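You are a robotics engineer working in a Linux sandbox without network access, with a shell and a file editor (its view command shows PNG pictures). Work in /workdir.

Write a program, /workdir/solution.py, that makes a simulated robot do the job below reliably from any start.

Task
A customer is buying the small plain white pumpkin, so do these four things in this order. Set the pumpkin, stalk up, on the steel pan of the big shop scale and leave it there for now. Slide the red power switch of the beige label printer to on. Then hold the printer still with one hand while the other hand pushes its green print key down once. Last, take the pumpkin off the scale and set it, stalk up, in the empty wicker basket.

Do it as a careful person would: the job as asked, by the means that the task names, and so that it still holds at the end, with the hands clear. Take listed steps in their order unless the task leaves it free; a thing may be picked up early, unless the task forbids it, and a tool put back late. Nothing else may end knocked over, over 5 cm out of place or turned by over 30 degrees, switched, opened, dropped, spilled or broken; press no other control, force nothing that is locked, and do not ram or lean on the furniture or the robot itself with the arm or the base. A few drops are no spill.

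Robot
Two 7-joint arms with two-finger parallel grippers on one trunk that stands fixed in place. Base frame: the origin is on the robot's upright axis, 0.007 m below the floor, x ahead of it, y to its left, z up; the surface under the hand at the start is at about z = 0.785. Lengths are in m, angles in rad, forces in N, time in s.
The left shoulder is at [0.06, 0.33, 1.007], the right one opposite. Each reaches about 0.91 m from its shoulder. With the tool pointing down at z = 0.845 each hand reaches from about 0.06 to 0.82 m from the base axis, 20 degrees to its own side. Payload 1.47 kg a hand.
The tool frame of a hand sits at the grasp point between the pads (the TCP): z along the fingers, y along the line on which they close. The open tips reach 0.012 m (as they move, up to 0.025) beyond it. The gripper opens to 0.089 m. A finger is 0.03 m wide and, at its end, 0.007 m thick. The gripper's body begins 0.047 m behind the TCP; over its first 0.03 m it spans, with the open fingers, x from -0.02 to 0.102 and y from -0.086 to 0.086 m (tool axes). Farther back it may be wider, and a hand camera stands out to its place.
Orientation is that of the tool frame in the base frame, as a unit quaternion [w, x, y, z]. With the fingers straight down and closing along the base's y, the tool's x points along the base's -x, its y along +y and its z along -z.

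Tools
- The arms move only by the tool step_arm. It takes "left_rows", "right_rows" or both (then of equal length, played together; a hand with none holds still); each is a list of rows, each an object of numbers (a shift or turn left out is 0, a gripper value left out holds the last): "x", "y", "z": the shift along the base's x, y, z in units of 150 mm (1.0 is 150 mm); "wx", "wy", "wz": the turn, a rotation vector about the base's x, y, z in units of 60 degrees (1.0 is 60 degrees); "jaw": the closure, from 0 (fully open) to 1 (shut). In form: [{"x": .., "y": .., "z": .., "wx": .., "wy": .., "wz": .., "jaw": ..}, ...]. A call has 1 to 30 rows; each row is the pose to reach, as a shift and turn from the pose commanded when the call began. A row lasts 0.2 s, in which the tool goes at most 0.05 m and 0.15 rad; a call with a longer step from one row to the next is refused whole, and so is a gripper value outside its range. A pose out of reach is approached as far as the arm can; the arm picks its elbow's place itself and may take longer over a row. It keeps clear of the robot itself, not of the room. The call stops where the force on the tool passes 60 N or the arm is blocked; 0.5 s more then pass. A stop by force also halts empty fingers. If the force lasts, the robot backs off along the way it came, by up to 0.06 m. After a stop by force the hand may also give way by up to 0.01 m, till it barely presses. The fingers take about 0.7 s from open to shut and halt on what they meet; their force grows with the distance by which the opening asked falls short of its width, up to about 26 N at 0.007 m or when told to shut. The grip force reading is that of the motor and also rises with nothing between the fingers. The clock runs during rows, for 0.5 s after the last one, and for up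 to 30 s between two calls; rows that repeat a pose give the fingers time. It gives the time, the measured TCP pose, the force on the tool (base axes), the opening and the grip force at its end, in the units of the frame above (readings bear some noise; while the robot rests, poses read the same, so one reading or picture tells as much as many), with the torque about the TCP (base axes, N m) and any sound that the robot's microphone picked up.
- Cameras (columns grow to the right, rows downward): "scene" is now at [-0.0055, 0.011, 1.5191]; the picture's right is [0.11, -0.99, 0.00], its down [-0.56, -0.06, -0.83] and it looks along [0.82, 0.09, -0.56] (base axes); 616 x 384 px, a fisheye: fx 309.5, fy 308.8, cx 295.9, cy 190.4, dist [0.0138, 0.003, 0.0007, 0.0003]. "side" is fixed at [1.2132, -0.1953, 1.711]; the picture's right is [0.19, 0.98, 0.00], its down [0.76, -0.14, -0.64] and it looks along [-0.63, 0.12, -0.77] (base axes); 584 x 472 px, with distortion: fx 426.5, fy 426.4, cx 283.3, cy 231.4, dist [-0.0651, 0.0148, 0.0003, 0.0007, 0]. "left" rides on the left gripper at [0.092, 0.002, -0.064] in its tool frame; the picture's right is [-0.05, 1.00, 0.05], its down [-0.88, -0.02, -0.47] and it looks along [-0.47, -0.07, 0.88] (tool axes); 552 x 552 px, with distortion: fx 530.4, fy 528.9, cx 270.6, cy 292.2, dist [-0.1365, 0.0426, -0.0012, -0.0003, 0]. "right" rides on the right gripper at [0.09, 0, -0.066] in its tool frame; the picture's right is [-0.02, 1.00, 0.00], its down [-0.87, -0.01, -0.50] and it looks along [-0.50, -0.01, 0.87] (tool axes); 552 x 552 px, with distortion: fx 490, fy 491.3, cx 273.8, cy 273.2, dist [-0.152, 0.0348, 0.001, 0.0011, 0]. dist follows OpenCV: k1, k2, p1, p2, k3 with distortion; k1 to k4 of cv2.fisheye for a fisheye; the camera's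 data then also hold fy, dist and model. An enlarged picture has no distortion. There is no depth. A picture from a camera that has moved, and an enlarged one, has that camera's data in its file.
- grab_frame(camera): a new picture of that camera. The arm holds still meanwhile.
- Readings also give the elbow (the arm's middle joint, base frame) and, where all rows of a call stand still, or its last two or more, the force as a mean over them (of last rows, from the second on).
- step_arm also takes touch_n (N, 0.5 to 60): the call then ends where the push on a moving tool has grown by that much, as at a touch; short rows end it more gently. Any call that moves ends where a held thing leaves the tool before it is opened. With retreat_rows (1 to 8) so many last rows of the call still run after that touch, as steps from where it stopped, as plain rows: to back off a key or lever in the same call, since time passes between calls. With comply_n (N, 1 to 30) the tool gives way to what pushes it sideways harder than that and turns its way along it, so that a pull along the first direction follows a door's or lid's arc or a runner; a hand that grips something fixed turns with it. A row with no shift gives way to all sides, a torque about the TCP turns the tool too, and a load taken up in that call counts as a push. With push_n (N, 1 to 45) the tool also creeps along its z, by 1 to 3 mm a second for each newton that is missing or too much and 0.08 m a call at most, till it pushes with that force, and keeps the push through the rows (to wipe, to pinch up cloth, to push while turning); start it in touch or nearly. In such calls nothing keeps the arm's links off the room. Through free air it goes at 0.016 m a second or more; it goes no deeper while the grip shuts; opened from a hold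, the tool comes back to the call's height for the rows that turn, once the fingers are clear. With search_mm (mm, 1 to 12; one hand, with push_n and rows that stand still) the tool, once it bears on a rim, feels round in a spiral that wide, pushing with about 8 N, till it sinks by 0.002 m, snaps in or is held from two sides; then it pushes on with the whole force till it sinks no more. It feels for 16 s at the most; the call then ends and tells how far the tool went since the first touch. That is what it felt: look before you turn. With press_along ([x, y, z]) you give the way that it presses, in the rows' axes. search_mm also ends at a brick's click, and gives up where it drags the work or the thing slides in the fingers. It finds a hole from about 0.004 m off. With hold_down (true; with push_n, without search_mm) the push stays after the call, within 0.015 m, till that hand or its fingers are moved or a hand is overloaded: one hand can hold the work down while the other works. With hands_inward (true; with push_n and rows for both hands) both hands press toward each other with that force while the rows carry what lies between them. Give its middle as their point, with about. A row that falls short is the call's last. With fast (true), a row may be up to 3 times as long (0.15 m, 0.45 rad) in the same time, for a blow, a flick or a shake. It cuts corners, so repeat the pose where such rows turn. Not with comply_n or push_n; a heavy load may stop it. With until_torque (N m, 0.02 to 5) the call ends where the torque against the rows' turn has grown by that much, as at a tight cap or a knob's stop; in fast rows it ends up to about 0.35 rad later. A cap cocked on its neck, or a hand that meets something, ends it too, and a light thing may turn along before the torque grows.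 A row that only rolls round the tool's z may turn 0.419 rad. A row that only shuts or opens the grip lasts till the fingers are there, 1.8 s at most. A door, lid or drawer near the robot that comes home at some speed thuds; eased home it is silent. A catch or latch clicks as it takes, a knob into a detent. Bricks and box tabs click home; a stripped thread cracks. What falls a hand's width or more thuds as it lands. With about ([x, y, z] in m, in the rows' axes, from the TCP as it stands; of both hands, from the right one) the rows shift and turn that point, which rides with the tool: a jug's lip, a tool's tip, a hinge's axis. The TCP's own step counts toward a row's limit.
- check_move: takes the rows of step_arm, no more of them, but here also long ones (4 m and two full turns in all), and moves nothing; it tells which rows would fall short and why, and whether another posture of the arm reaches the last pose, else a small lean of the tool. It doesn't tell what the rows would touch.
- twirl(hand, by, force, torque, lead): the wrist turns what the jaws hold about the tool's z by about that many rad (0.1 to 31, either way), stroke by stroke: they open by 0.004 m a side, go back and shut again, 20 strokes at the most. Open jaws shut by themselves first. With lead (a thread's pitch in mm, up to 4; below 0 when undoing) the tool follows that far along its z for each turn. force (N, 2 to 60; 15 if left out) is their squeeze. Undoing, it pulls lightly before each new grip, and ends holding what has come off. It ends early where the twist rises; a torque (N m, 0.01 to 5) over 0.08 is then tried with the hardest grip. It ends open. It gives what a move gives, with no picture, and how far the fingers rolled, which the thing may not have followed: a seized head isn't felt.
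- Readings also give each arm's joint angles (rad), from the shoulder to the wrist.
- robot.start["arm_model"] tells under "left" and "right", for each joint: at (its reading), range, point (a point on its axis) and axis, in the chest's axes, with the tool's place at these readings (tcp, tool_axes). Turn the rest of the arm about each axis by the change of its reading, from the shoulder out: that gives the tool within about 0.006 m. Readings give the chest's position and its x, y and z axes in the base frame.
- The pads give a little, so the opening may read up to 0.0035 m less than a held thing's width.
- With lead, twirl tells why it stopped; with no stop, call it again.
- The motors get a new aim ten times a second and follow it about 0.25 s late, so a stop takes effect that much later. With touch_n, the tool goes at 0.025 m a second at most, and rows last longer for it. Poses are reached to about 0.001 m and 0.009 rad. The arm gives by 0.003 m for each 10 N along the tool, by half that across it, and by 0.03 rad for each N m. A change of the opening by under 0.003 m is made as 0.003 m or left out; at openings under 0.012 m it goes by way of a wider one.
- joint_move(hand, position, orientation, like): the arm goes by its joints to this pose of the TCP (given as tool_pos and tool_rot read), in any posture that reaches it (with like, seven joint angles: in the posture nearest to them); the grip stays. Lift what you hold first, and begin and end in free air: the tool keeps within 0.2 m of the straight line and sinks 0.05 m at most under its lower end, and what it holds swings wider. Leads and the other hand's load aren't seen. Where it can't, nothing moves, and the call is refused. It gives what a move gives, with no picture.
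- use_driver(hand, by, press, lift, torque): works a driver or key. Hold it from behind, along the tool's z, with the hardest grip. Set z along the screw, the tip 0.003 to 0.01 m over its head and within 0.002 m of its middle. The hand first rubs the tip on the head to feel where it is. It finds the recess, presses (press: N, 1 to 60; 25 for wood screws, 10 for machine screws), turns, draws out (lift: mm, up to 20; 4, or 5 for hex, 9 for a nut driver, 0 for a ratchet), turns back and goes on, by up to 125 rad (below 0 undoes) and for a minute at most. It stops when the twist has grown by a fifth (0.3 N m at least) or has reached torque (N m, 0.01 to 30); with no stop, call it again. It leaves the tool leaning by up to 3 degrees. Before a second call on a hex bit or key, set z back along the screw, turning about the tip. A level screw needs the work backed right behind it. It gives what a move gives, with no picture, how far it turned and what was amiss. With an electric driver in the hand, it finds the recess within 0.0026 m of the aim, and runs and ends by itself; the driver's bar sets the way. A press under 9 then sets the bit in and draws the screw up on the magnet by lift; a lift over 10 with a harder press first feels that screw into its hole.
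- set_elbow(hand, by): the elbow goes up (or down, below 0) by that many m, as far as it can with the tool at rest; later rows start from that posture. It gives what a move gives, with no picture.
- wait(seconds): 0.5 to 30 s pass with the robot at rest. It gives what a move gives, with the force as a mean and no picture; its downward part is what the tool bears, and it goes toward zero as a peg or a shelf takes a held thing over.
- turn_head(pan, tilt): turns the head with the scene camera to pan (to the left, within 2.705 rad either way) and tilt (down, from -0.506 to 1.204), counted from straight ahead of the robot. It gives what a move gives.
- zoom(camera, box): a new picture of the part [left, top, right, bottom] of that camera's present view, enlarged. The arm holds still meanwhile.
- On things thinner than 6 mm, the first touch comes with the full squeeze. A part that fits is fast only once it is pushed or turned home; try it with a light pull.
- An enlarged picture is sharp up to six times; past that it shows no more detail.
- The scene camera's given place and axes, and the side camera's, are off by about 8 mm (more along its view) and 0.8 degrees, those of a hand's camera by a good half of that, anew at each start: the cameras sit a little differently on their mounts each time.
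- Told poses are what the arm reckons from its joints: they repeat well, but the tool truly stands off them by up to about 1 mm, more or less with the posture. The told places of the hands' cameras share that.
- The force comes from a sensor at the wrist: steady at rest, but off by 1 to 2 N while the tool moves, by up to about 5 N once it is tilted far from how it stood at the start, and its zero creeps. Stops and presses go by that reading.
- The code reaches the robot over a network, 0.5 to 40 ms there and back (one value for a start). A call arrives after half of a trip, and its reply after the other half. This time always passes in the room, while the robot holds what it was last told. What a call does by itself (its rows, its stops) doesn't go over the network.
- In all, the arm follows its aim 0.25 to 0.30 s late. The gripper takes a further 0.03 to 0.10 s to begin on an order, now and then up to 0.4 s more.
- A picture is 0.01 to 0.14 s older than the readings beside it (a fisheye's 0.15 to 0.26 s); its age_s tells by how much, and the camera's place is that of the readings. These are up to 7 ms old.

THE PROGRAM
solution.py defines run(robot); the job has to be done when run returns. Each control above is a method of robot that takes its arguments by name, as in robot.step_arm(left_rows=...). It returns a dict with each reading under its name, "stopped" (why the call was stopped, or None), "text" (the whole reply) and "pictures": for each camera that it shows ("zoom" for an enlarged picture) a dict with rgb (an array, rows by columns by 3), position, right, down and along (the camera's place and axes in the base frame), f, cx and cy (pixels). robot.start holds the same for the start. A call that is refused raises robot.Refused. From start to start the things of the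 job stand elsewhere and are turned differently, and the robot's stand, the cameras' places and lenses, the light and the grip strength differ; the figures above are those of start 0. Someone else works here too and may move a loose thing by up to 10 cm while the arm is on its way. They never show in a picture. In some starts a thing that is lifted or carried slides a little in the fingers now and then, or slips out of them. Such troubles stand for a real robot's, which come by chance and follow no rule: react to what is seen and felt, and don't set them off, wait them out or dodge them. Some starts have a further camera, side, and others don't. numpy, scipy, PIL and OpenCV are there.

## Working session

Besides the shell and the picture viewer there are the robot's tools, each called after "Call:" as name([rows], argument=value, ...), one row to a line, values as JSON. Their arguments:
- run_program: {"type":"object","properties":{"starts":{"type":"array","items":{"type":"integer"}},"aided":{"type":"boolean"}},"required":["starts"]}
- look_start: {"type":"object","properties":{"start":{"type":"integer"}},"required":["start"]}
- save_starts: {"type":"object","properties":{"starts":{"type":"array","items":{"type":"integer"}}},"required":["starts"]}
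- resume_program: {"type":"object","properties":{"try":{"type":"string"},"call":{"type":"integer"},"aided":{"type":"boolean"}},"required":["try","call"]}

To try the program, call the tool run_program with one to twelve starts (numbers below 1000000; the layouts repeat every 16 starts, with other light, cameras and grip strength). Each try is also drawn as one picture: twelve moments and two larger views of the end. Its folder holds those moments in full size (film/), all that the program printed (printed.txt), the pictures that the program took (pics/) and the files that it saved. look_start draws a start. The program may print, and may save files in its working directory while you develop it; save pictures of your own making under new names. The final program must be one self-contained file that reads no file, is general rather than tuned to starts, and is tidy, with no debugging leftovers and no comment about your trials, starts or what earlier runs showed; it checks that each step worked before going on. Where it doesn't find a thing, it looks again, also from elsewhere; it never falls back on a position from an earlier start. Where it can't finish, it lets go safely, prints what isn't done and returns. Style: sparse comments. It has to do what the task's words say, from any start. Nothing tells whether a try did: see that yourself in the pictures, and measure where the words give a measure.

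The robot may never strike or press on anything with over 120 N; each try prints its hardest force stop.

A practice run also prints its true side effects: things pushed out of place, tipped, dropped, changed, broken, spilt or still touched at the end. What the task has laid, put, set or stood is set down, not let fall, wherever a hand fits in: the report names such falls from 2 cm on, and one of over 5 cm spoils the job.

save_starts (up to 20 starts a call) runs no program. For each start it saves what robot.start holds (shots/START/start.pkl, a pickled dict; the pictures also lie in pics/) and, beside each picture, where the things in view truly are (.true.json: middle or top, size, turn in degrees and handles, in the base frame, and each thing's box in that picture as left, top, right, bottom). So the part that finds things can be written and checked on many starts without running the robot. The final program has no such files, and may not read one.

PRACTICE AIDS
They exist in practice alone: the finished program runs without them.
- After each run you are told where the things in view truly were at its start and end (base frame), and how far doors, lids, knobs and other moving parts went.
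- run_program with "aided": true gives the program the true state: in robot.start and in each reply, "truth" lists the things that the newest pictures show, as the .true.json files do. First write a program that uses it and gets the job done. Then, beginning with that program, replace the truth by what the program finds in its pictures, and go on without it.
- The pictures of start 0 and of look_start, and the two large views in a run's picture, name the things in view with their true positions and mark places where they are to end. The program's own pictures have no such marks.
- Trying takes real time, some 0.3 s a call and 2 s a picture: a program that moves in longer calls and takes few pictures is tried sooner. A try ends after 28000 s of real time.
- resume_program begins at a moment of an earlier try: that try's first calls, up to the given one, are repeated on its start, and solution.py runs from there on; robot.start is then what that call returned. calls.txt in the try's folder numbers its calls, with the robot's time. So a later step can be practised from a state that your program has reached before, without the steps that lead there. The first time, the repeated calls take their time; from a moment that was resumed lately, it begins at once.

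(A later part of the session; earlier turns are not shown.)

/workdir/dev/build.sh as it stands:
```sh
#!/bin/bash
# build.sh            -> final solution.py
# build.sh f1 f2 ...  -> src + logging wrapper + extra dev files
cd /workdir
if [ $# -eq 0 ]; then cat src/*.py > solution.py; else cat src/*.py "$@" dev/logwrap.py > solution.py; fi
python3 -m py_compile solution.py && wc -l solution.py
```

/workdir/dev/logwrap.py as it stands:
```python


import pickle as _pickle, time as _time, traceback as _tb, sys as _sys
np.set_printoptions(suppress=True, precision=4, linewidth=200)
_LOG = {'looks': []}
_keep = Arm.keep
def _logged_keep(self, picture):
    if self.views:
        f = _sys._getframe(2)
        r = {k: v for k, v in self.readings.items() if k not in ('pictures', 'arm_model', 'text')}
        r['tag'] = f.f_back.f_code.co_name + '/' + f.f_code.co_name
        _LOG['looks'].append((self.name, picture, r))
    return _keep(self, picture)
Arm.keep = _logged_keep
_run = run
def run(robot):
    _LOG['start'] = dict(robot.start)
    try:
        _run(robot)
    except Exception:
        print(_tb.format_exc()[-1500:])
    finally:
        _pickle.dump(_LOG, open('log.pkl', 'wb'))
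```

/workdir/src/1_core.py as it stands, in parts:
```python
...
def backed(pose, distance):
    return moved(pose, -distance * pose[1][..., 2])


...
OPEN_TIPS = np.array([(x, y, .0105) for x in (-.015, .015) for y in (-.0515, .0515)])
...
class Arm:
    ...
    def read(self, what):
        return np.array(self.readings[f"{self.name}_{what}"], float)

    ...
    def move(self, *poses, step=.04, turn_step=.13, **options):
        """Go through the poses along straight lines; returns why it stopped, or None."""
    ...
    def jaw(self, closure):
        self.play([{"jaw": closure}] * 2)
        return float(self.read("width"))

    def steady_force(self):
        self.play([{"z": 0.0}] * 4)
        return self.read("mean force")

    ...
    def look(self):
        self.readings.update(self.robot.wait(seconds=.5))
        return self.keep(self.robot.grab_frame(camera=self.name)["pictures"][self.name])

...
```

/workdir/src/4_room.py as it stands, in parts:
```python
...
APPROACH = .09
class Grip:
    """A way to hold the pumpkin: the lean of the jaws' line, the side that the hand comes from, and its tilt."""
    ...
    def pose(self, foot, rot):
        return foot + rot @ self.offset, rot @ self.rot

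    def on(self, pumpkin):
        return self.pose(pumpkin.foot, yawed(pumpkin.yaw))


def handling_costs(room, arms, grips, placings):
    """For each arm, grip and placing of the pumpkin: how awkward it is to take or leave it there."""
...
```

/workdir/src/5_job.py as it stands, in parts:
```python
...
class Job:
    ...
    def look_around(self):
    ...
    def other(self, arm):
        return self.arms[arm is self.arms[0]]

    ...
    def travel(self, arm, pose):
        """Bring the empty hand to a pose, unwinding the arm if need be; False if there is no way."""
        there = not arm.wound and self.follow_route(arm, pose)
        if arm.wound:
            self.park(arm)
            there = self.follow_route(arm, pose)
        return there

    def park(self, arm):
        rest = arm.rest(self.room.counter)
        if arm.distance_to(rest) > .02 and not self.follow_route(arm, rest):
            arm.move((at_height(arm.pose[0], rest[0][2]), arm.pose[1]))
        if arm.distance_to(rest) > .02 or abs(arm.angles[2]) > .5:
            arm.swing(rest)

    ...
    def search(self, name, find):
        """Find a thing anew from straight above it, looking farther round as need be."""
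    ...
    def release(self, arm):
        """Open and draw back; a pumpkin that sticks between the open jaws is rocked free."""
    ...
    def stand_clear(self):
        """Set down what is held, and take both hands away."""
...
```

View /workdir/dev/m.png

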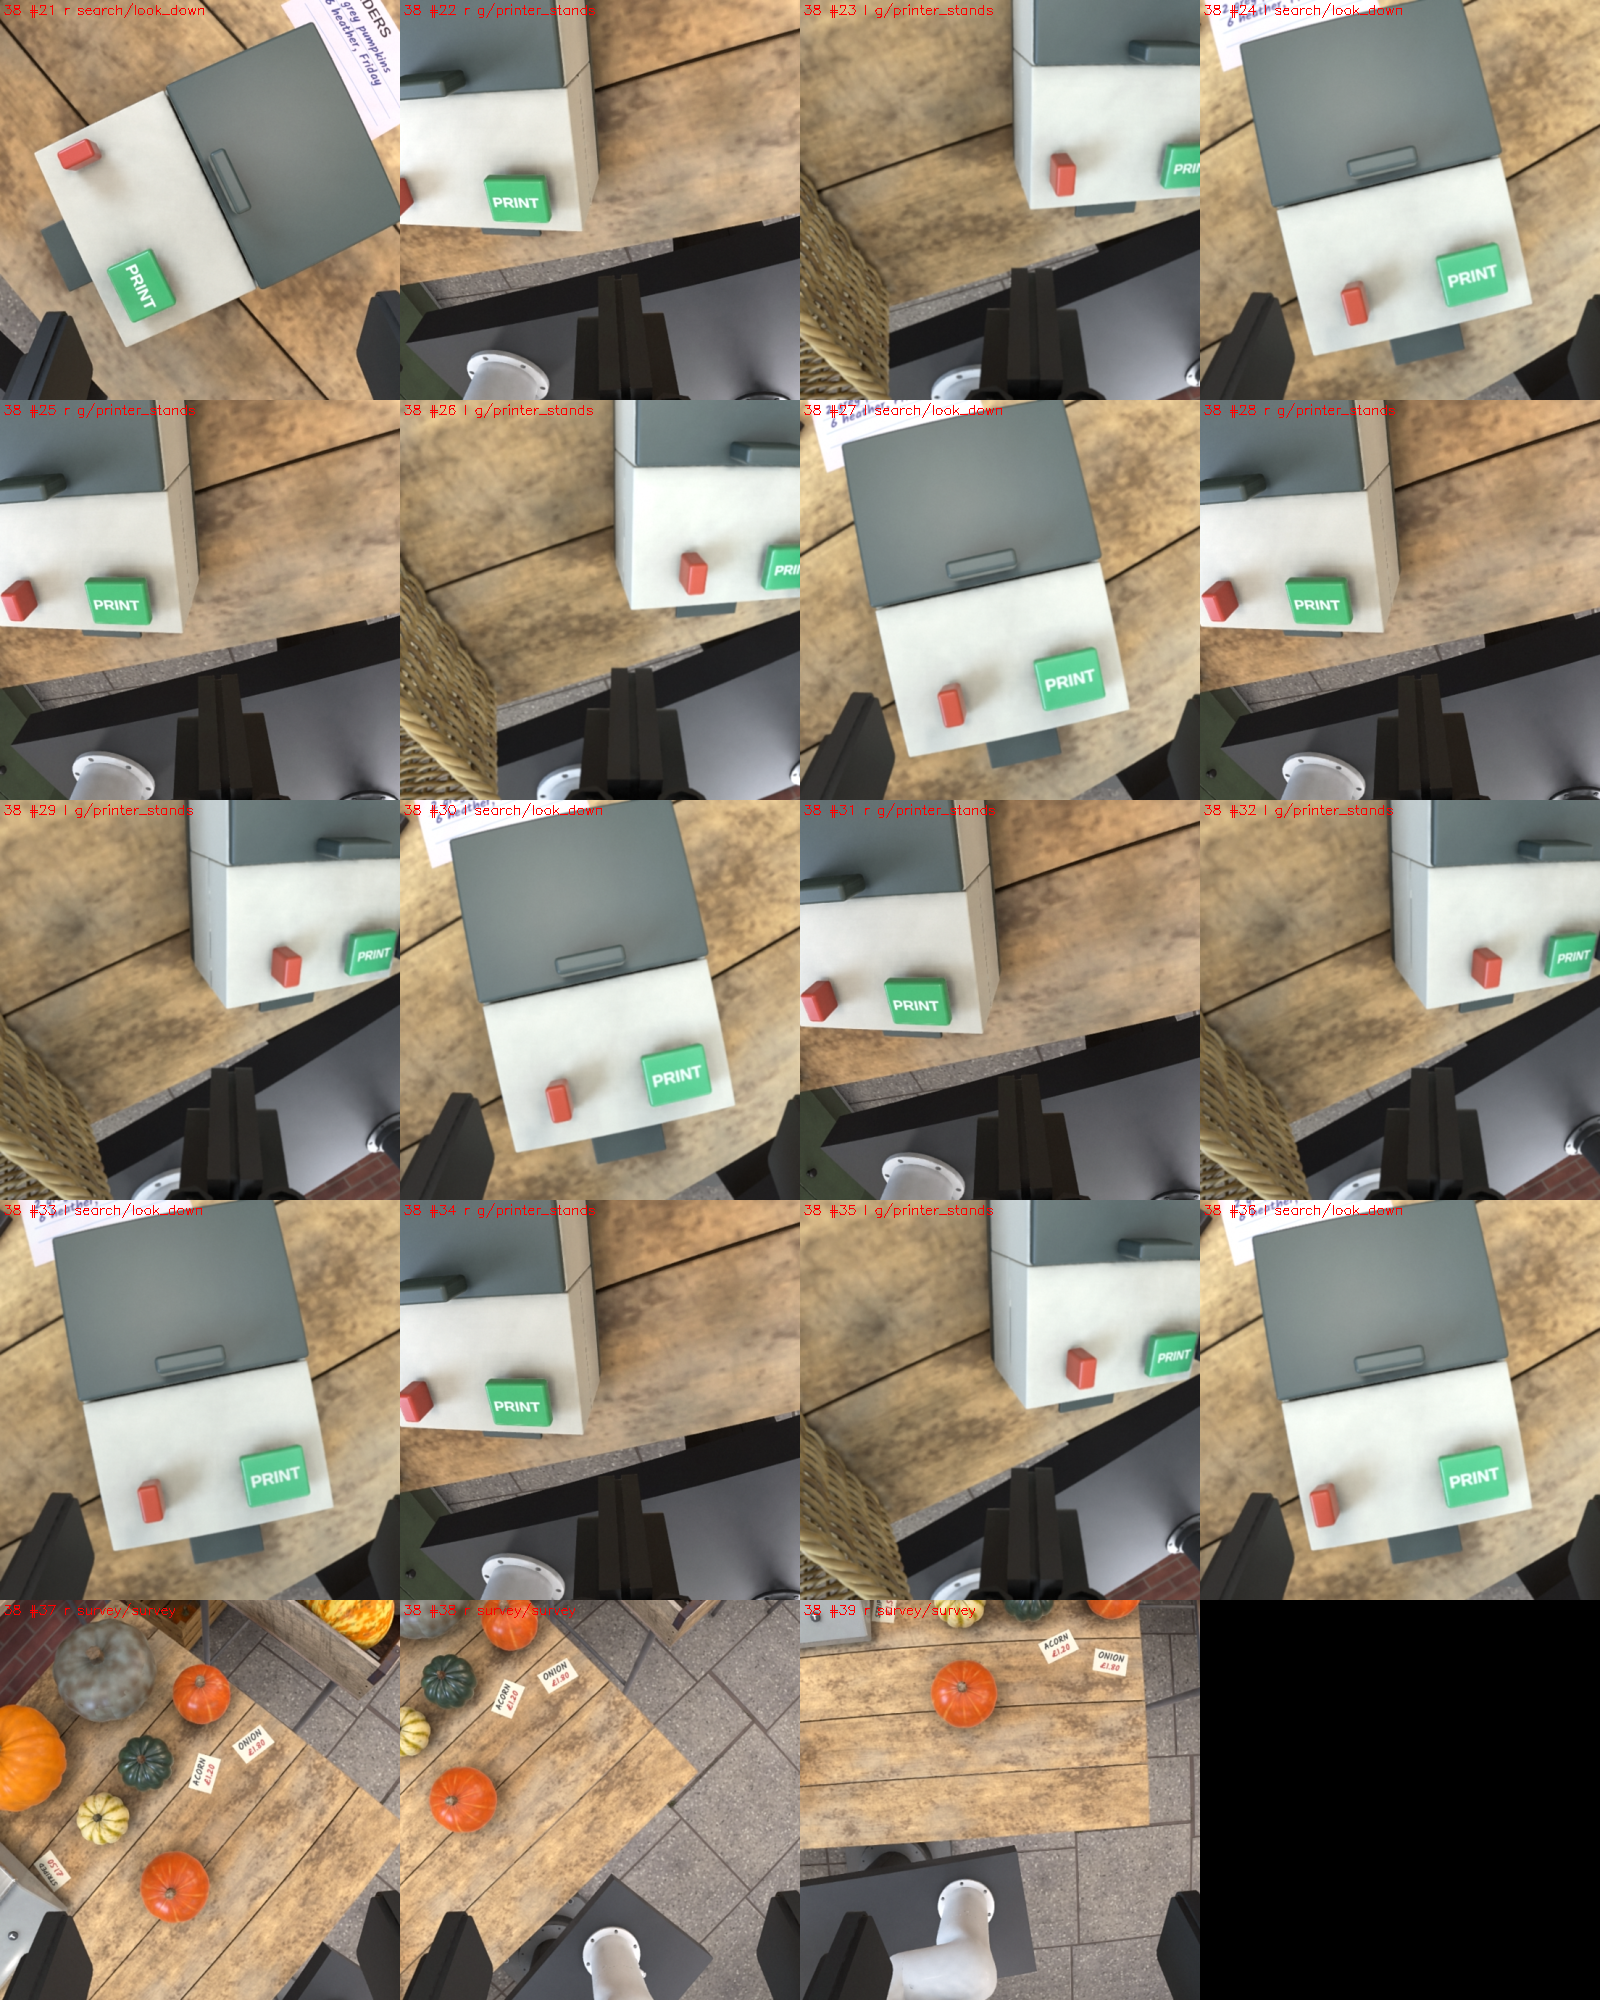

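```bash
cd /workdir && awk '/SEE printer/{n++} n==1' runs/019_start37/trace.txt | cut -c1-130 | tail -n +8 | grep -v " l inch" | head -44; awk '/SEE printer/{n++} n==5' runs/019_start38/trace.txt | cut -c1-130 | grep " l inch\| l lift" | tail -22;  grep "PLAN\|PICK\|SEE pump\|STOP" runs/019_start46/trace.txt | head -24 | cut -c1-200
```

```text
 266.1 l follow_route<travel 6  p [0.3064 0.037  0.8897] F [ 0.6  0.7 -0.2] w 0.0 oF [-0.  0. -1.] j3 0.3  
 267.7 l follow_route<travel 1  p [0.3062 0.035  0.8883] F [ 0.1  0.  -0.2] w 0.0 oF [ 0. -0. -1.] j3 0.3  
STANDS left True fit 1.42 [-0.002  -0.0007  0.0001]
 273.0 l poise<work_printer 18 {'touch_n': 3} p [0.2975 0.0063 0.8039] F [ 0.5  0.4 -0.1] w 0.0 oF [-0.  0. -1.] j3 0.3  
 274.3 l take_hold<work_printer 4 {'touch_n': 3} p [0.3005 0.0055 0.8037] F [ 0.4  0.1 -0.2] w 0.0 oF [-0.  0. -0.] j3 0.3  TOUCH
 280.2 r follow_route<travel 22  p [ 0.4095 -0.1304  0.9235] F [-0.2  0.1 -0.5] w 0.0 oF [ 0.  0. -0.] j3 0.7  
 281.2 r follow_route<travel 2  p [ 0.4171 -0.0806  0.9034] F [ 0.2  0.2 -0.5] w 0.0 oF [ 0. -0. -0.] j3 0.8  
 282.0 r follow_route<travel 1  p [ 0.4172 -0.0809  0.9032] F [ 0.1  0.1 -0.5] w 0.0 oF [ 0. -0. -0.] j3 0.8  
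STANDS right True fit 0.59 [ 0.0027  0.0009 -0.0012]
 287.2 r poise<work_printer 18 {'touch_n': 3} p [ 0.427  -0.0511  0.8187] F [-0.3  0.3 -0.2] w 0.0 oF [ 0. -0.  0.] j3 0.8  
 288.6 r steady_force<push_home 4  p [ 0.427  -0.0512  0.8189] F [-0.3  0.  -0.3] w 0.0 oF [ 0. -0.  0.] j3 0.8  
 290.2 r push_home<work_printer 5  p [ 0.4207 -0.0489  0.8199] F [ 2.  -1.3 -0.2] w 0.0 oF [ 0. -0.  0.] j3 0.8  
 291.0 r inch<push_home 1  p [ 0.4199 -0.0484  0.8199] F [ 4.  -1.3 -0.3] w 0.0 oF [0. 0. 0.] j3 0.9  
 292.8 r inch<push_home 1  p [ 0.4189 -0.0487  0.8198] F [ 6.5  0.  -0.4] w 0.0 oF [-2.  0. -1.] j3 0.9  
 294.3 r inch<push_home 1  p [ 0.4189 -0.0488  0.8197] F [ 7.4 -1.2  1.8] w 0.0 oF [-4. -0. -1.] j3 0.9  
 295.9 r inch<push_home 1  p [ 0.4187 -0.0488  0.8198] F [11.  -1.9  0.2] w 0.0 oF [-6.  0.  1.] j3 0.9  
 297.4 r inch<push_home 1  p [ 0.4185 -0.0488  0.8198] F [13.4 -4.2  1.2] w 0.0 oF [-9.  1.  2.] j3 0.9  
 299.0 r inch<push_home 1  p [ 0.4184 -0.0488  0.8198] F [14.8 -4.6  2.3] w 0.0 oF [-11.   1.   1.] j3 0.9  
 300.6 r inch<push_home 1  p [ 0.418  -0.0487  0.8202] F [17.1 -6.6  3.4] w 0.0 oF [-14.   2.   3.] j3 0.9  
 302.1 r inch<push_home 1  p [ 0.4177 -0.0485  0.82  ] F [19.  -8.5  4.8] w 0.0 oF [-16.   4.   4.] j3 0.9  
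 303.7 r inch<push_home 1  p [ 0.4169 -0.0485  0.8201] F [ 18.2 -10.9   7.9] w 0.0 oF [-18.   2.   4.] j3 0.9  
 305.2 r inch<push_home 1  p [ 0.4156 -0.0479  0.82  ] F [ 17.3 -13.8  10.9] w 0.0 oF [-19.   3.   3.] j3 0.9  
 306.8 r inch<push_home 1  p [ 0.4134 -0.047   0.8198] F [ 17.1 -13.6  12. ] w 0.0 oF [-22.   4.   4.] j3 0.9  
 308.4 r inch<push_home 1  p [ 0.4113 -0.0461  0.8193] F [ 17.1 -13.9  12.3] w 0.0 oF [-24.   4.   6.] j3 0.9  
 309.9 r inch<push_home 1  p [ 0.4098 -0.0456  0.8191] F [ 17.5 -13.2  12.2] w 0.0 oF [-26.   6.   7.] j3 0.9  
 311.5 r inch<push_home 1  p [ 0.4081 -0.0449  0.8192] F [ 17.9 -11.8  11.6] w 0.0 oF [-28.   7.   8.] j3 0.9  
 313.0 r inch<push_home 1  p [ 0.4056 -0.0444  0.8193] F [ 17.8 -11.4  12. ] w 0.0 oF [-28.   7.   8.] j3 0.9  
 314.6 r inch<push_home 1  p [ 0.4042 -0.0438  0.8191] F [ 19.2 -11.5  10.8] w 0.0 oF [-31.   8.  10.] j3 0.9  
 316.1 r inch<push_home 1  p [ 0.4041 -0.0438  0.8192] F [ 21.6 -11.9  10.2] w 0.0 oF [-32.  10.  11.] j3 0.9  
 317.7 r inch<push_home 1  p [ 0.404  -0.0439  0.8192] F [ 25.3 -11.2   7.7] w 0.0 oF [-33.  12.  12.] j3 0.9  
 318.5 r inch<push_home 1  p [ 0.4041 -0.0439  0.8191] F [ 21.6 -10.3   9.8] w 0.0 oF [-33.  12.  12.] j3 0.9  
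 319.3 r inch<push_home 1  p [ 0.4056 -0.0442  0.8182] F [19.7 -9.6  8.5] w 0.0 oF [-30.  11.  10.] j3 0.9  
 320.8 r inch<push_home 1  p [ 0.4068 -0.0445  0.8176] F [16.9 -7.3  6.2] w 0.0 oF [-26.  10.   8.] j3 0.9  
 322.6 r lift_off<work_printer 2  p [ 0.4099 -0.0453  0.8144] F [10.9 -5.   4.3] w 0.0 oF [-16.   8.   2.] j3 0.9  
 323.6 r lift_off<work_printer 2  p [ 0.4117 -0.0468  0.8138] F [ 2.2 -1.4 -1.7] w 0.0 oF [ 1.  0. -0.] j3 0.9  STOP stopped in ro
 324.6 r lift_off<work_printer 2  p [ 0.4184 -0.048   0.8138] F [-0.5  0.  -0.5] w 0.0 oF [ 1.  0. -0.] j3 0.8  
 325.6 r lift_off<work_printer 2  p [ 0.4265 -0.0501  0.8138] F [-0.4  0.4 -0.3] w 0.0 oF [ 1. -0. -0.] j3 0.8  
 327.1 r lift_off<work_printer 5  p [ 0.4163 -0.0794  0.8983] F [-0.3  0.3 -0.7] w 0.0 oF [ 0. -0. -0.] j3 0.8  
 328.1 l lift_off<work_printer 2  p [0.2979 0.0067 0.8032] F [ 0.4 -0.2 -0.4] w 0.0 oF [-0.  0. -0.] j3 0.3  
 329.1 l lift_off<work_printer 2  p [0.2908 0.0097 0.8033] F [ 0.3 -0.1  0. ] w 0.0 oF [ 0.  0. -1.] j3 0.3  
 330.7 l lift_off<work_printer 5  p [0.3017 0.0381 0.8879] F [ 0.6  0.1 -0.4] w 0.0 oF [-0.  0. -0.] j3 0.3  
 335.8 l follow_route<park 22  p [0.3154 0.5426 1.0849] F [ 0.5  0.4 -0.2] w 0.0 oF [ 0.  0. -0.] j3 -0.1  
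 337.6 l follow_route<park 6  p [0.3205 0.6798 1.1389] F [ 0.6 -0.3 -0.3] w 0.0 oF [ 0.  0. -0.] j3 -0.1  
 338.3 l follow_route<park 1  p [0.3205 0.68   1.1385] F [ 0.6 -0.3 -0.1] w 0.0 oF [-0.  0. -0.] j3 -0.1  
 544.9 l inch<push_home 1  p [0.4045 0.1383 0.8919] F [ 4.1 15.7  4.5] w 0.0 oF [-1. -5.  2.] j3 0.5  
 545.7 l inch<push_home 1  p [0.4043 0.1378 0.8923] F [ 4.  18.4  6.4] w 0.0 oF [-2. -5.  2.] j3 0.5  
 547.2 l inch<push_home 1  p [0.4042 0.1377 0.8921] F [ 2.8 22.7  9.6] w 0.0 oF [-2. -6.  2.] j3 0.5  
 548.7 l inch<push_home 1  p [0.4042 0.1377 0.892 ] F [ 3.7 25.1  9.5] w 0.0 oF [-4. -8.  4.] j3 0.5  
 550.2 l inch<push_home 1  p [0.404  0.1374 0.8922] F [ 4.5 29.4 11.8] w 0.0 oF [ -4. -11.   5.] j3 0.5  
 551.8 l inch<push_home 1  p [0.404  0.1374 0.8921] F [ 5.5 32.6 12.7] w 0.0 oF [ -6. -14.   7.] j3 0.5  
 553.3 l inch<push_home 1  p [0.4038 0.1369 0.8923] F [ 4.5 37.2 15.6] w 0.0 oF [ -6. -15.   8.] j3 0.5  
 554.8 l inch<push_home 1  p [0.404  0.1373 0.8918] F [ 2.6 41.5 18.3] w 0.0 oF [ -5. -15.   7.] j3 0.5  
 555.6 l inch<push_home 1  p [0.4037 0.1368 0.8923] F [ 3.2 44.5 20.7] w 0.0 oF [ -6. -17.   7.] j3 0.5  
 557.1 l inch<push_home 1  p [0.4044 0.1376 0.8914] F [ 2.8 41.5 21.1] w 0.0 oF [ -6. -17.   7.] j3 0.5  
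 557.9 l inch<push_home 1  p [0.4044 0.1377 0.8913] F [ 1.1 36.6 21.5] w 0.0 oF [ -6. -17.   7.] j3 0.5  
 558.6 l inch<push_home 1  p [0.4045 0.1377 0.8913] F [-0.3 29.8 21.7] w 0.0 oF [ -6. -16.   7.] j3 0.5  
 559.4 l inch<push_home 1  p [0.4046 0.1378 0.8912] F [-1.5 25.9 23.9] w 0.0 oF [ -6. -16.   7.] j3 0.5  
 560.2 l inch<push_home 1  p [0.4047 0.1379 0.8912] F [-2.8 19.  24. ] w 0.0 oF [ -6. -16.   7.] j3 0.5  
 560.9 l inch<push_home 1  p [0.4047 0.138  0.8911] F [-3.1 14.6 23.8] w 0.0 oF [ -5. -16.   7.] j3 0.5  
 561.7 l inch<push_home 1  p [0.4048 0.1385 0.8908] F [-4.   8.6 23.6] w 0.0 oF [ -5. -15.   7.] j3 0.5  
 562.5 l inch<push_home 1  p [0.4051 0.1388 0.8907] F [-3.9  4.1 23.4] w 0.0 oF [ -5. -15.   6.] j3 0.5  
 563.2 l inch<push_home 1  p [0.4057 0.1392 0.8904] F [-3.5 -0.7 21.1] w 0.0 oF [ -5. -15.   6.] j3 0.5  
 564.2 l lift_off<work_printer 2  p [0.4089 0.1472 0.8905] F [-3.4 -1.  21.4] w 0.0 oF [ -6. -15.   6.] j3 0.5  
 565.2 l lift_off<work_printer 2  p [0.4123 0.1545 0.8905] F [-2.6 -1.4 21.1] w 0.0 oF [ -6. -14.   6.] j3 0.5  
 566.1 l lift_off<work_printer 2  p [0.4119 0.1618 0.8823] F [-4.4 -1.4  8.3] w 0.0 oF [ -5. -12.   3.] j3 0.5  
 567.7 l lift_off<work_printer 5  p [0.4254 0.1931 0.9641] F [-0.3 -0.1 -0.6] w 0.0 oF [-4. -9.  2.] j3 0.4  
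SEE pumpkin [ 0.5081 -0.3265  0.7898] yaw 84 size 1.032 fit 0.98
PLAN right lean 26 tilt 31 grasp [ 0.5153 -0.3264  0.8265] side 1 to [ 0.8008 -0.2505  0.9343] top 0.983
PICK True lean 26 tilt 31 side 1 grounded True size 1.032 w/s 0.0844 off(tool) [ 3.8  5.4 -5.8] grip 23.9
 133.4 r carry<bring_pumpkin 4  p [ 0.5188 -0.3235  0.87  ] F [ 0.3  0.3 16.5] w 0.0323 oF [-0. -0.  0.] j3 1.7  STOP stopped in row 4 (right hand): the held thing left the tool; the commanded pose is
SEE pumpkin [ 0.484  -0.3712  0.7898] yaw 78 size 1.029 fit 0.80
SEE pumpkin [ 0.4844 -0.3711  0.7898] yaw 78 size 1.030 fit 0.95
PLAN right lean 26 tilt 31 grasp [ 0.4916 -0.3717  0.8265] side 1 to [ 0.8008 -0.2505  0.9343] top 0.982
PICK True lean 26 tilt 31 side 1 grounded True size 1.030 w/s 0.0845 off(tool) [ 3.2  5.4 -5.4] grip 22.8
SEE pumpkin [ 0.7946 -0.2559  0.8982] yaw 135 size 1.030 fit 1.00
SEE pumpkin [ 0.7947 -0.2559  0.8986] yaw 135 size 1.030 fit 0.97
PLAN right lean 26 tilt 31 grasp [ 0.7991 -0.2502  0.9353] side 1 to [0.3792 0.2958 0.8357] top 0.994
PICK True lean 26 tilt 31 side 1 grounded True size 1.030 w/s 0.0845 off(tool) [ 2.7  5.5 -6.1] grip 23.3
 402.5 r carry<bring_pumpkin 22  p [ 0.6588 -0.0679  0.9789] F [0.1 0.1 0.4] w 0.0 oF [0. 0. 0.] j3 0.9  STOP stopped in row 18 (right hand): the held thing left the tool; the commanded pose is now th
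SEE pumpkin None
SEE pumpkin None
SEE pumpkin None
SEE pumpkin None
SEE pumpkin None
SEE pumpkin None
SEE pumpkin None
SEE pumpkin None
SEE pumpkin None
SEE pumpkin None
SEE pumpkin None
```

```bash
cd /workdir && for f in runs/*/trace.txt; do echo "$f picks $(grep -c 'PICK True' $f) slips $(grep -c 'left the tool' $f)"; done; grep -h -B3 "left the tool" runs/01[0-7]*/trace.txt | cut -c1-260; grep -l "left the tool" runs/*/printed.txt runs/*/calls.txt; cat dev/exp_grip.py; grep -n "" runs/019_start37/calls.txt | sed -n 68,84p | cut -c1-200
```

```text
runs/010_start13/trace.txt picks 0 slips 2
runs/010_start27/trace.txt picks 0 slips 0
runs/010_start6/trace.txt picks 0 slips 0
runs/011_start27/trace.txt picks 0 slips 0
runs/011_start6/trace.txt picks 0 slips 0
runs/012_start13/trace.txt picks 0 slips 0
runs/012_start6/trace.txt picks 0 slips 1
runs/012_start9/trace.txt picks 0 slips 0
runs/014_start14/trace.txt picks 7 slips 0
runs/014_start9/trace.txt picks 12 slips 0
runs/016_start32/trace.txt picks 2 slips 0
runs/016_start33/trace.txt picks 1 slips 0
runs/016_start34/trace.txt picks 2 slips 0
runs/016_start35/trace.txt picks 2 slips 0
runs/016_start37/trace.txt picks 1 slips 0
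runs/016_start38/trace.txt picks 0 slips 0
runs/017_start33/trace.txt picks 2 slips 0
runs/017_start37/trace.txt picks 2 slips 1
runs/017_start38/trace.txt picks 2 slips 0
runs/017_start39/trace.txt picks 2 slips 0
runs/017_start40/trace.txt picks 2 slips 0
runs/017_start42/trace.txt picks 2 slips 0
runs/019_start37/trace.txt picks 4 slips 2
runs/019_start38/trace.txt picks 1 slips 0
runs/019_start40/trace.txt picks 3 slips 1
runs/019_start41/trace.txt picks 2 slips 0
runs/019_start46/trace.txt picks 3 slips 2
 118.4 r jaw<pick 2  p [ 0.3517 -0.3412  0.7455] F [-0.2 -0.2 -0.1] w 0.0808  
 120.0 r carry<bring_pumpkin 5  p [ 0.3518 -0.3414  0.7808] F [-0.1  0.1 -2.4] w 0.0808  
 120.8 r carry<bring_pumpkin 1  p [ 0.3519 -0.3414  0.7806] F [ 0.   0.1 -2.6] w 0.0808  
 122.6 r carry<bring_pumpkin 22  p [ 0.4018 -0.3198  0.7936] F [0.6 0.4 5.1] w 0.0  STOP stopped in row 6 (right hand): the held thing left the tool; the commanded pose is now the
--
 144.2 r pick<bring_pumpkin 6 {'touch_n': 4} p [ 0.3803 -0.3814  0.8015] F [-0.1  0.2 -0.2] w 0.0887  
 149.8 r pick<bring_pumpkin 20 {'touch_n': 6} p [ 0.3742 -0.3543  0.749 ] F [-0.2  0.  -0.2] w 0.0887  
 151.5 r jaw<pick 2  p [ 0.3743 -0.3546  0.7491] F [0.  0.  0.1] w 0.0815  
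 153.4 r carry<bring_pumpkin 5  p [ 0.3754 -0.3552  0.7862] F [ 0.  -0.6  2.3] w 0.0544  STOP stopped in row 5 (right hand): the held thing left the tool; the commanded pose is now the
--
 312.5 l pick<bring_pumpkin 6 {'touch_n': 4} p [ 0.7822 -0.0482  0.9791] F [0.3 0.  0. ] w 0.0888  
 318.4 l pick<bring_pumpkin 21 {'touch_n': 6} p [ 0.8216 -0.0713  0.939 ] F [ 0.2 -0.3 -0.1] w 0.0888  
 319.8 l jaw<pick 2  p [ 0.8214 -0.0711  0.939 ] F [-0.3  0.1  2.1] w 0.0789  
 321.6 l carry<bring_pumpkin 5  p [ 0.8214 -0.0702  0.9734] F [-1.2 -0.2  1.8] w 0.0  STOP stopped in row 5 (left hand): the held thing left the tool; the commanded pose is now the 
--
PICK True lean -10 tilt 28 side 1 grounded False size 0.938 w/s 0.0862 off(tool) [  4.5  -2.4 -10.3] grip 27.7
1519.9 r carry<bring_pumpkin 4  p [ 0.8166 -0.1175  0.8797] F [-0.1  0.7 -2.7] w 0.0809 oF -1  
1520.7 r carry<bring_pumpkin 1  p [ 0.8157 -0.1184  0.888 ] F [-0.4  0.5 -3.7] w 0.0809 oF -1  
1523.0 r carry<bring_pumpkin 22  p [ 0.7449 -0.0411  0.8915] F [-0.4  1.1  0.6] w 0.0528 oF -1  STOP stopped in row 8 (right hand): the held thing left the tool; the commanded pose is now the
runs/006_start13/printed.txt


def run(robot):
    job = Job(robot); job.look_around()
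    s = job.things['pumpkin'].size
    leans = (32, 29, 26, 22) if s > 1.045 else (26, 22, 16, 10)
    for lean, (side, tilt) in itertools.product(leans, ((1, 16), (-1, 0), (-1, 16), (1, 0), (1, 36), (-1, 36))):
        pumpkin, _ = job.search('pumpkin', job.pumpkin_in)
        g = Grip(pumpkin.size, lean, side, tilt)
        c = handling_costs(job.room, job.arms, [g], [pumpkin])[:, 0, 0]
        if c.min() > 1.5: continue
        arm = job.arms[np.argmin(c)]
        job.park(job.other(arm))
        if not job.travel(arm, backed(g.on(pumpkin), APPROACH)): continue
        ok = job.pick(arm, g)
        if ok:
            w0, p0, f0 = arm.read('width'), arm.pose, arm.read('force')
            arm.shift(.012 * UP, step=.004); w1 = arm.read('width')
            arm.play([{'z': z / .15} for z in (.04, 0, .04, 0, .04, 0, 0)]); w2 = arm.read('width')
            if w2 > .05: job.set_down(arm, p0[0][2])
            arm.jaw(0); arm.move(backed(arm.pose, .006), step=.003); f = arm.read('force'); arm.move(backed(arm.pose, .08), step=.01)
            _p('RESULT', lean, side, tilt, arm.name, w0, w1, w2, f0, f)
    job.stand_clear()
68:68 101.1 s grab_frame
69:69 105.3 s step_arm
70:70 106.5 s step_arm
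71:71 106.5 s check_move
72:72 107.5 s step_arm
73:73 108.9 s step_arm
74:74 110.8 s step_arm
75:75 111.9 s wait
76:76 111.9 s grab_frame
77:77 114.7 s step_arm
78:78 118.5 s step_arm
79:79 120.2 s step_arm
80:80 121.4 s step_arm
81:81 122.8 s step_arm
82:82 124.2 s step_arm
83:83 125.3 s step_arm
84:84 126.7 s step_arm
```

View /workdir/runs/019_start46/film.png

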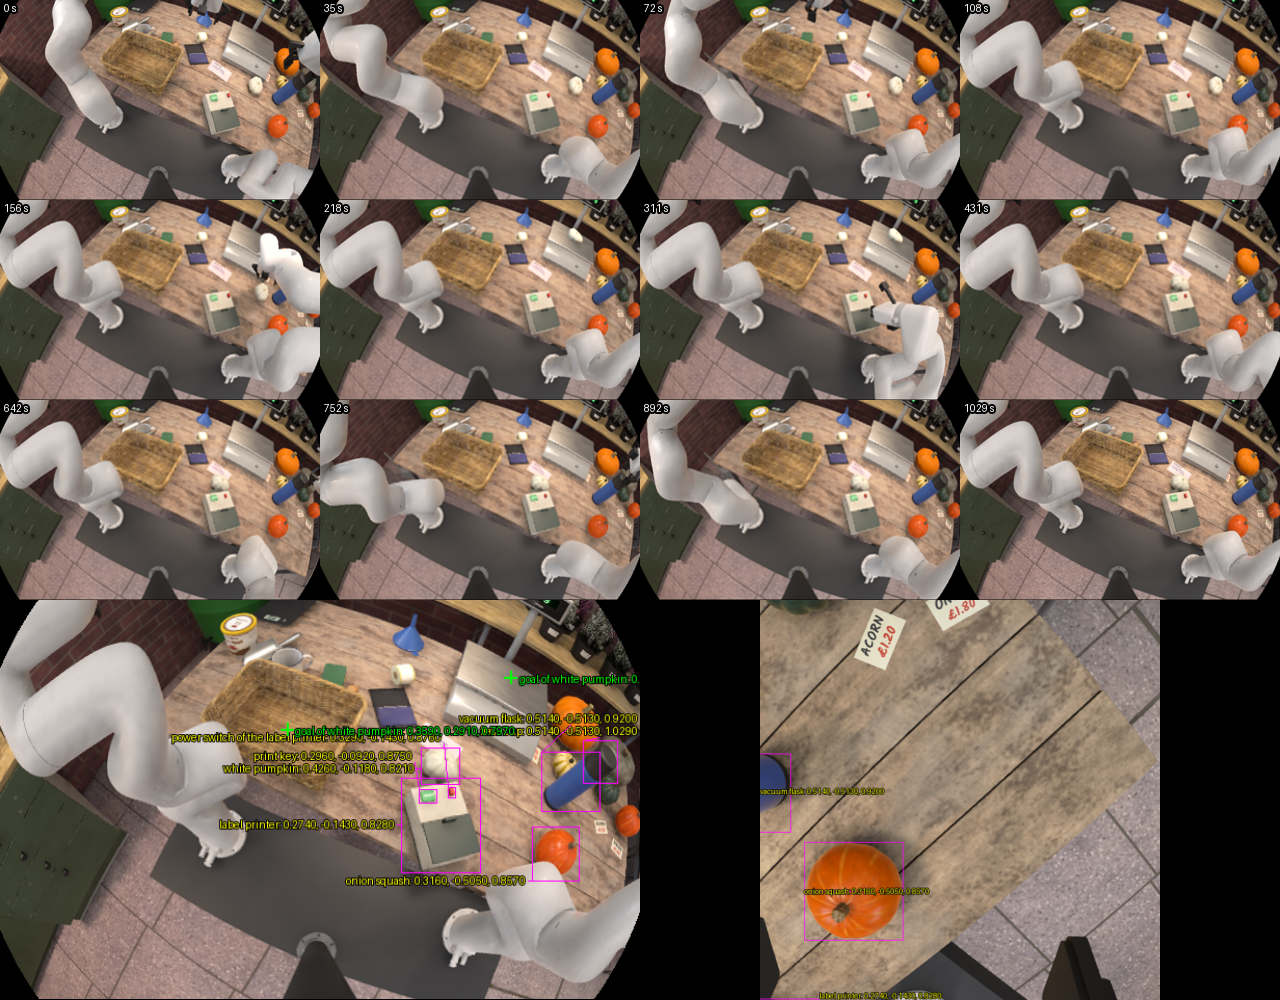

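```bash
cd /workdir && cat > dev/slides.py <<'E'
import re,glob,sys,numpy as np
for f in sorted(sum((glob.glob(a) for a in sys.argv[1:]),[])):
    o=''; goal=None
    for l in open(f):
        if l.startswith('PLAN'):
            v=re.findall(r'\[([^\]]*)\]',l); g0=np.array(v[0].split(),float); goal=np.array(v[1].split(),float); tag=' '.join(l.split()[2:6]); last=None; ws=[]
        if l.startswith('PICK False'): o+=' | %s nopick'%tag; goal=None
        if ' carry<' in l and goal is not None:
            ws.append(re.search(r' w ([0-9.]+)',l)[1])
            if 'left the tool' in l:
                p=np.array(re.search(r'p \[([^\]]*)\]',l)[1].split(),float); o+=' | %s SLIP %s'%(tag,sorted(set(ws))[1:]); goal=None
        if 'set_down<carry' in l: last=np.array(re.search(r'p \[([^\]]*)\]',l)[1].split(),float)
        if 'jaw<release' in l and goal is not None and last is not None:
            o+=' | %s dz %.1f %s'%(tag,1000*(last-goal)[2],list(dict.fromkeys(ws))); goal=None
    print(f.split('/')[1],o.replace("'",''))
E
python3 dev/slides.py 'runs/01[6-9]*/trace.txt'
```

```text
016_start32  | lean 26 tilt 31 dz 0.6 [0.0864] | lean 26 tilt 31 dz 2.5 [0.0861, 0.0858]
016_start33  | lean 0 tilt 36 dz -0.2 [0.0809]
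016_start34  | lean 0 tilt 18 dz -0.3 [0.0828] | lean -10 tilt 28 dz -0.9 [0.0832]
016_start35  | lean 10 tilt 20 dz 0.5 [0.0817] | lean 0 tilt 18 dz -0.5 [0.0817]
016_start37  | lean 0 tilt 26 dz -0.3 [0.0804]
016_start38 
017_start33  | lean 0 tilt 36 dz -0.5 [0.0809] | lean -20 tilt 40 dz -1.0 [0.0821]
017_start37  | lean 0 tilt 26 dz 0.8 [0.0809, 0.0799] | lean -10 tilt 28 SLIP [0.0809]
017_start38  | lean -10 tilt 14 nopick | lean 0 tilt 0 nopick | lean 36 tilt 36 dz -1.0 [0.0816] | lean 22 tilt 34 dz -2.1 [0.0876]
017_start39  | lean 22 tilt 34 nopick | lean 22 tilt 34 dz -0.9 [0.087] | lean 22 tilt 34 dz -2.3 [0.0878]
017_start40  | lean 16 tilt 31 dz 2.3 [0.0816] | lean 0 tilt 26 dz 59.6 [0.082]
017_start42  | lean 0 tilt 26 dz -0.7 [0.08] | lean 0 tilt 26 dz 0.9 [0.08]
019_start37  | lean 0 tilt 26 SLIP [0.0809] | lean 0 tilt 26 SLIP [0.0804] | lean 0 tilt 26 dz -0.5 [0.0809] | lean -10 tilt 28 dz 3.5 [0.0809, 0.0804]
019_start38  | lean 26 tilt 31 dz 4.1 [0.0859, 0.084]
019_start40  | lean 16 tilt 31 SLIP [0.0816] | lean 10 tilt 28 dz 1.2 [0.082] | lean 0 tilt 26 dz 3.3 [0.082, 0.0816]
019_start41  | lean 30 tilt 34 dz -0.8 [0.0876] | lean 30 tilt 34 dz -2.7 [0.0876]
019_start46  | lean 26 tilt 31 SLIP [] | lean 26 tilt 31 dz 0.7 [0.0871] | lean 26 tilt 31 SLIP [0.0871]
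```

```bash
cd /workdir && cat > dev/exp_depth.py <<'E'


def run(robot):
    job = Job(robot); job.look_around()
    for lean, (side, tilt) in itertools.product((0, 10, -10), ((1, 0), (1, 18), (1, 36), (-1, 18), (-1, 36), (1, -18))):
        pumpkin, _ = job.search('pumpkin', job.pumpkin_in)
        g = Grip(pumpkin.size, lean, side, tilt)
        c = handling_costs(job.room, job.arms, [g], [pumpkin])[:, 0, 0]
        if c.min() > 2.5: continue
        arm = job.arms[np.argmin(c)]
        job.park(job.other(arm)); pose = g.on(pumpkin)
        if not job.travel(arm, backed(pose, APPROACH)): continue
        arm.jaw(0); arm.unladen = arm.steady_force()[2]
        arm.move(backed(pose, .01), step=.005, touch_n=5)
        arm.move(backed(pose, -.025), step=.0012, touch_n=3)
        extra = (arm.pose[0] - pose[0]) @ pose[1][:, 2]; f = arm.read('force'); tq = arm.read('torque')
        low = (arm.pose[0] + OPEN_TIPS @ arm.pose[1].T)[:, 2].min() - pumpkin.foot[2]
        w = arm.jaw(1); arm.look(); f2 = arm.read('force')
        print('RESULT', lean, side, tilt, 'extra %.1f tip height %.1f w/s %.4f' % (1000 * extra, 1000 * low, w / pumpkin.size), f @ pose[1], f2 @ pose[1])
        job.release(arm)
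    job.stand_clear()
E
dev/build.sh dev/trace.py dev/exp_depth.py
```

```text
1392 solution.py
```

Call:
run_program(starts=[37], aided=true)

```text
start 37: the program ran to its end; ended at 496 s after 331 calls; force stops 0; side effects: none; picture: runs/020_start37/film.png
truly, at the start (base frame, m): white pumpkin middle [0.57, -0.172, 0.748], turned 150.0 degrees; shop scale pan top [0.845, -0.082, 0.817], turned -85.0 degrees; power switch of the label printer middle [0.403, -0.035, 0.798], slid to -0.0 (shut 0.0, open 0.015); label printer middle [0.351, -0.062, 0.754], turned 163.0 degrees; print key middle [0.336, -0.014, 0.797], slid to -0.0 (shut 0.0, open 0.004); basket top [0.338, 0.381, 0.727], turned -90.0 degrees; rubber stamp middle [0.528, 0.29, 0.756], turned -61.0 degrees; ink pad middle [0.536, 0.152, 0.726], turned -85.0 degrees; lid of the label printer middle [0.336, -0.109, 0.794], turned to -0.0 degrees (shut 0.0, open 105.0); wicker basket middle [0.338, 0.381, 0.775], turned -90.0 degrees; lid of the ink pad middle [0.603, 0.159, 0.721], turned to 180.0 degrees (shut 0.0, open 180.0); sponge middle [0.648, 0.349, 0.734]; order card middle [0.577, 0.015, 0.719], turned -96.0 degrees; enamel mug middle [0.606, 0.462, 0.757], turned -10.0 degrees
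truly, at the end (base frame, m): white pumpkin middle [0.576, -0.168, 0.748], turned 157.0 degrees; shop scale pan top [0.845, -0.082, 0.817], turned -85.0 degrees; power switch of the label printer middle [0.403, -0.035, 0.798], slid to -0.0 (shut 0.0, open 0.015); label printer middle [0.351, -0.062, 0.754], turned 163.0 degrees; print key middle [0.336, -0.014, 0.797], slid to -0.0 (shut 0.0, open 0.004); basket top [0.338, 0.381, 0.727], turned -90.0 degrees; lid middle [0.577, 0.689, 0.819], turned -78.0 degrees
truly, parts that move: power switch of the label printer slides from 0 (shut) to 15 (open) mm: -0 at the start, -0 to -0 on the way, -0 at the end; print key slides from 0 (shut) to 4 (open) mm: -0 at the start, -0 to -0 on the way, -0 at the end; lid of the label printer turns from 0 (shut) to 105 (open) degrees: -0 at the start, -0 to -0 on the way, -0 at the end; lid of the ink pad turns from 0 (shut) to 180 (open) degrees: 180 at the start, 180 to 180 on the way, 180 at the end; shop scale tare button slides from 0 (shut) to 2 (open) mm: -0 at the start, -0 to -0 on the way, -0 at the end
RESULT 0 1 0 extra 17.7 tip height -0.2 w/s 0.0864 [0.4957 0.0652 0.1   ] [ 0.0528 -1.627  -5.1   ]
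RESULT 0 1 18 extra 13.6 tip height 0.7 w/s 0.0864 [ 0.3006 -0.1399 -0.0075] [ 1.4326 -0.7752 -2.794 ]
RESULT 0 1 36 extra 7.9 tip height 4.6 w/s 0.0864 [ 0.1136 -0.0679  0.2061] [-0.1137 -0.213   0.041 ]
RESULT 10 1 0 extra 10.1 tip height -0.9 w/s 0.0869 [-0.0032  0.0698  0.4185] [-0.9515 -0.8072 -5.321 ]
RESULT 10 1 18 extra 6.8 tip height -0.9 w/s 0.0869 [ 0.0912  0.0896 -0.0605] [ 1.2072  0.0282 -4.0868]
RESULT 10 1 36 extra 4.6 tip height -1.2 w/s 0.0871 [ 0.1227 -0.0745  0.1985] [ 1.74   -0.3754 -4.0892]
RESULT 10 -1 18 extra 5.6 tip height 0.3 w/s 0.0869 [-0.3158  0.1977 -0.4596] [ 0.4306 -0.1763 -3.244 ]
RESULT 10 -1 36 extra 1.6 tip height 1.5 w/s 0.0869 [-0.458   0.0506 -0.2183] [ 1.1166 -0.1405 -2.4214]
RESULT -10 1 0 extra 10.3 tip height -1.2 w/s 0.0869 [-0.4462 -0.8002 -0.6712] [-1.1157 -0.1475 -4.848 ]
RESULT -10 1 18 extra 6.4 tip height -1.0 w/s 0.0859 [-0.2307 -0.0691  0.0446] [ 0.728  -0.3182 -3.2278]
RESULT -10 1 36 extra 5.7 tip height -1.6 w/s 0.0864 [-0.0082 -0.5585 -0.2608] [ 2.6031 -1.4021 -5.2085]
```

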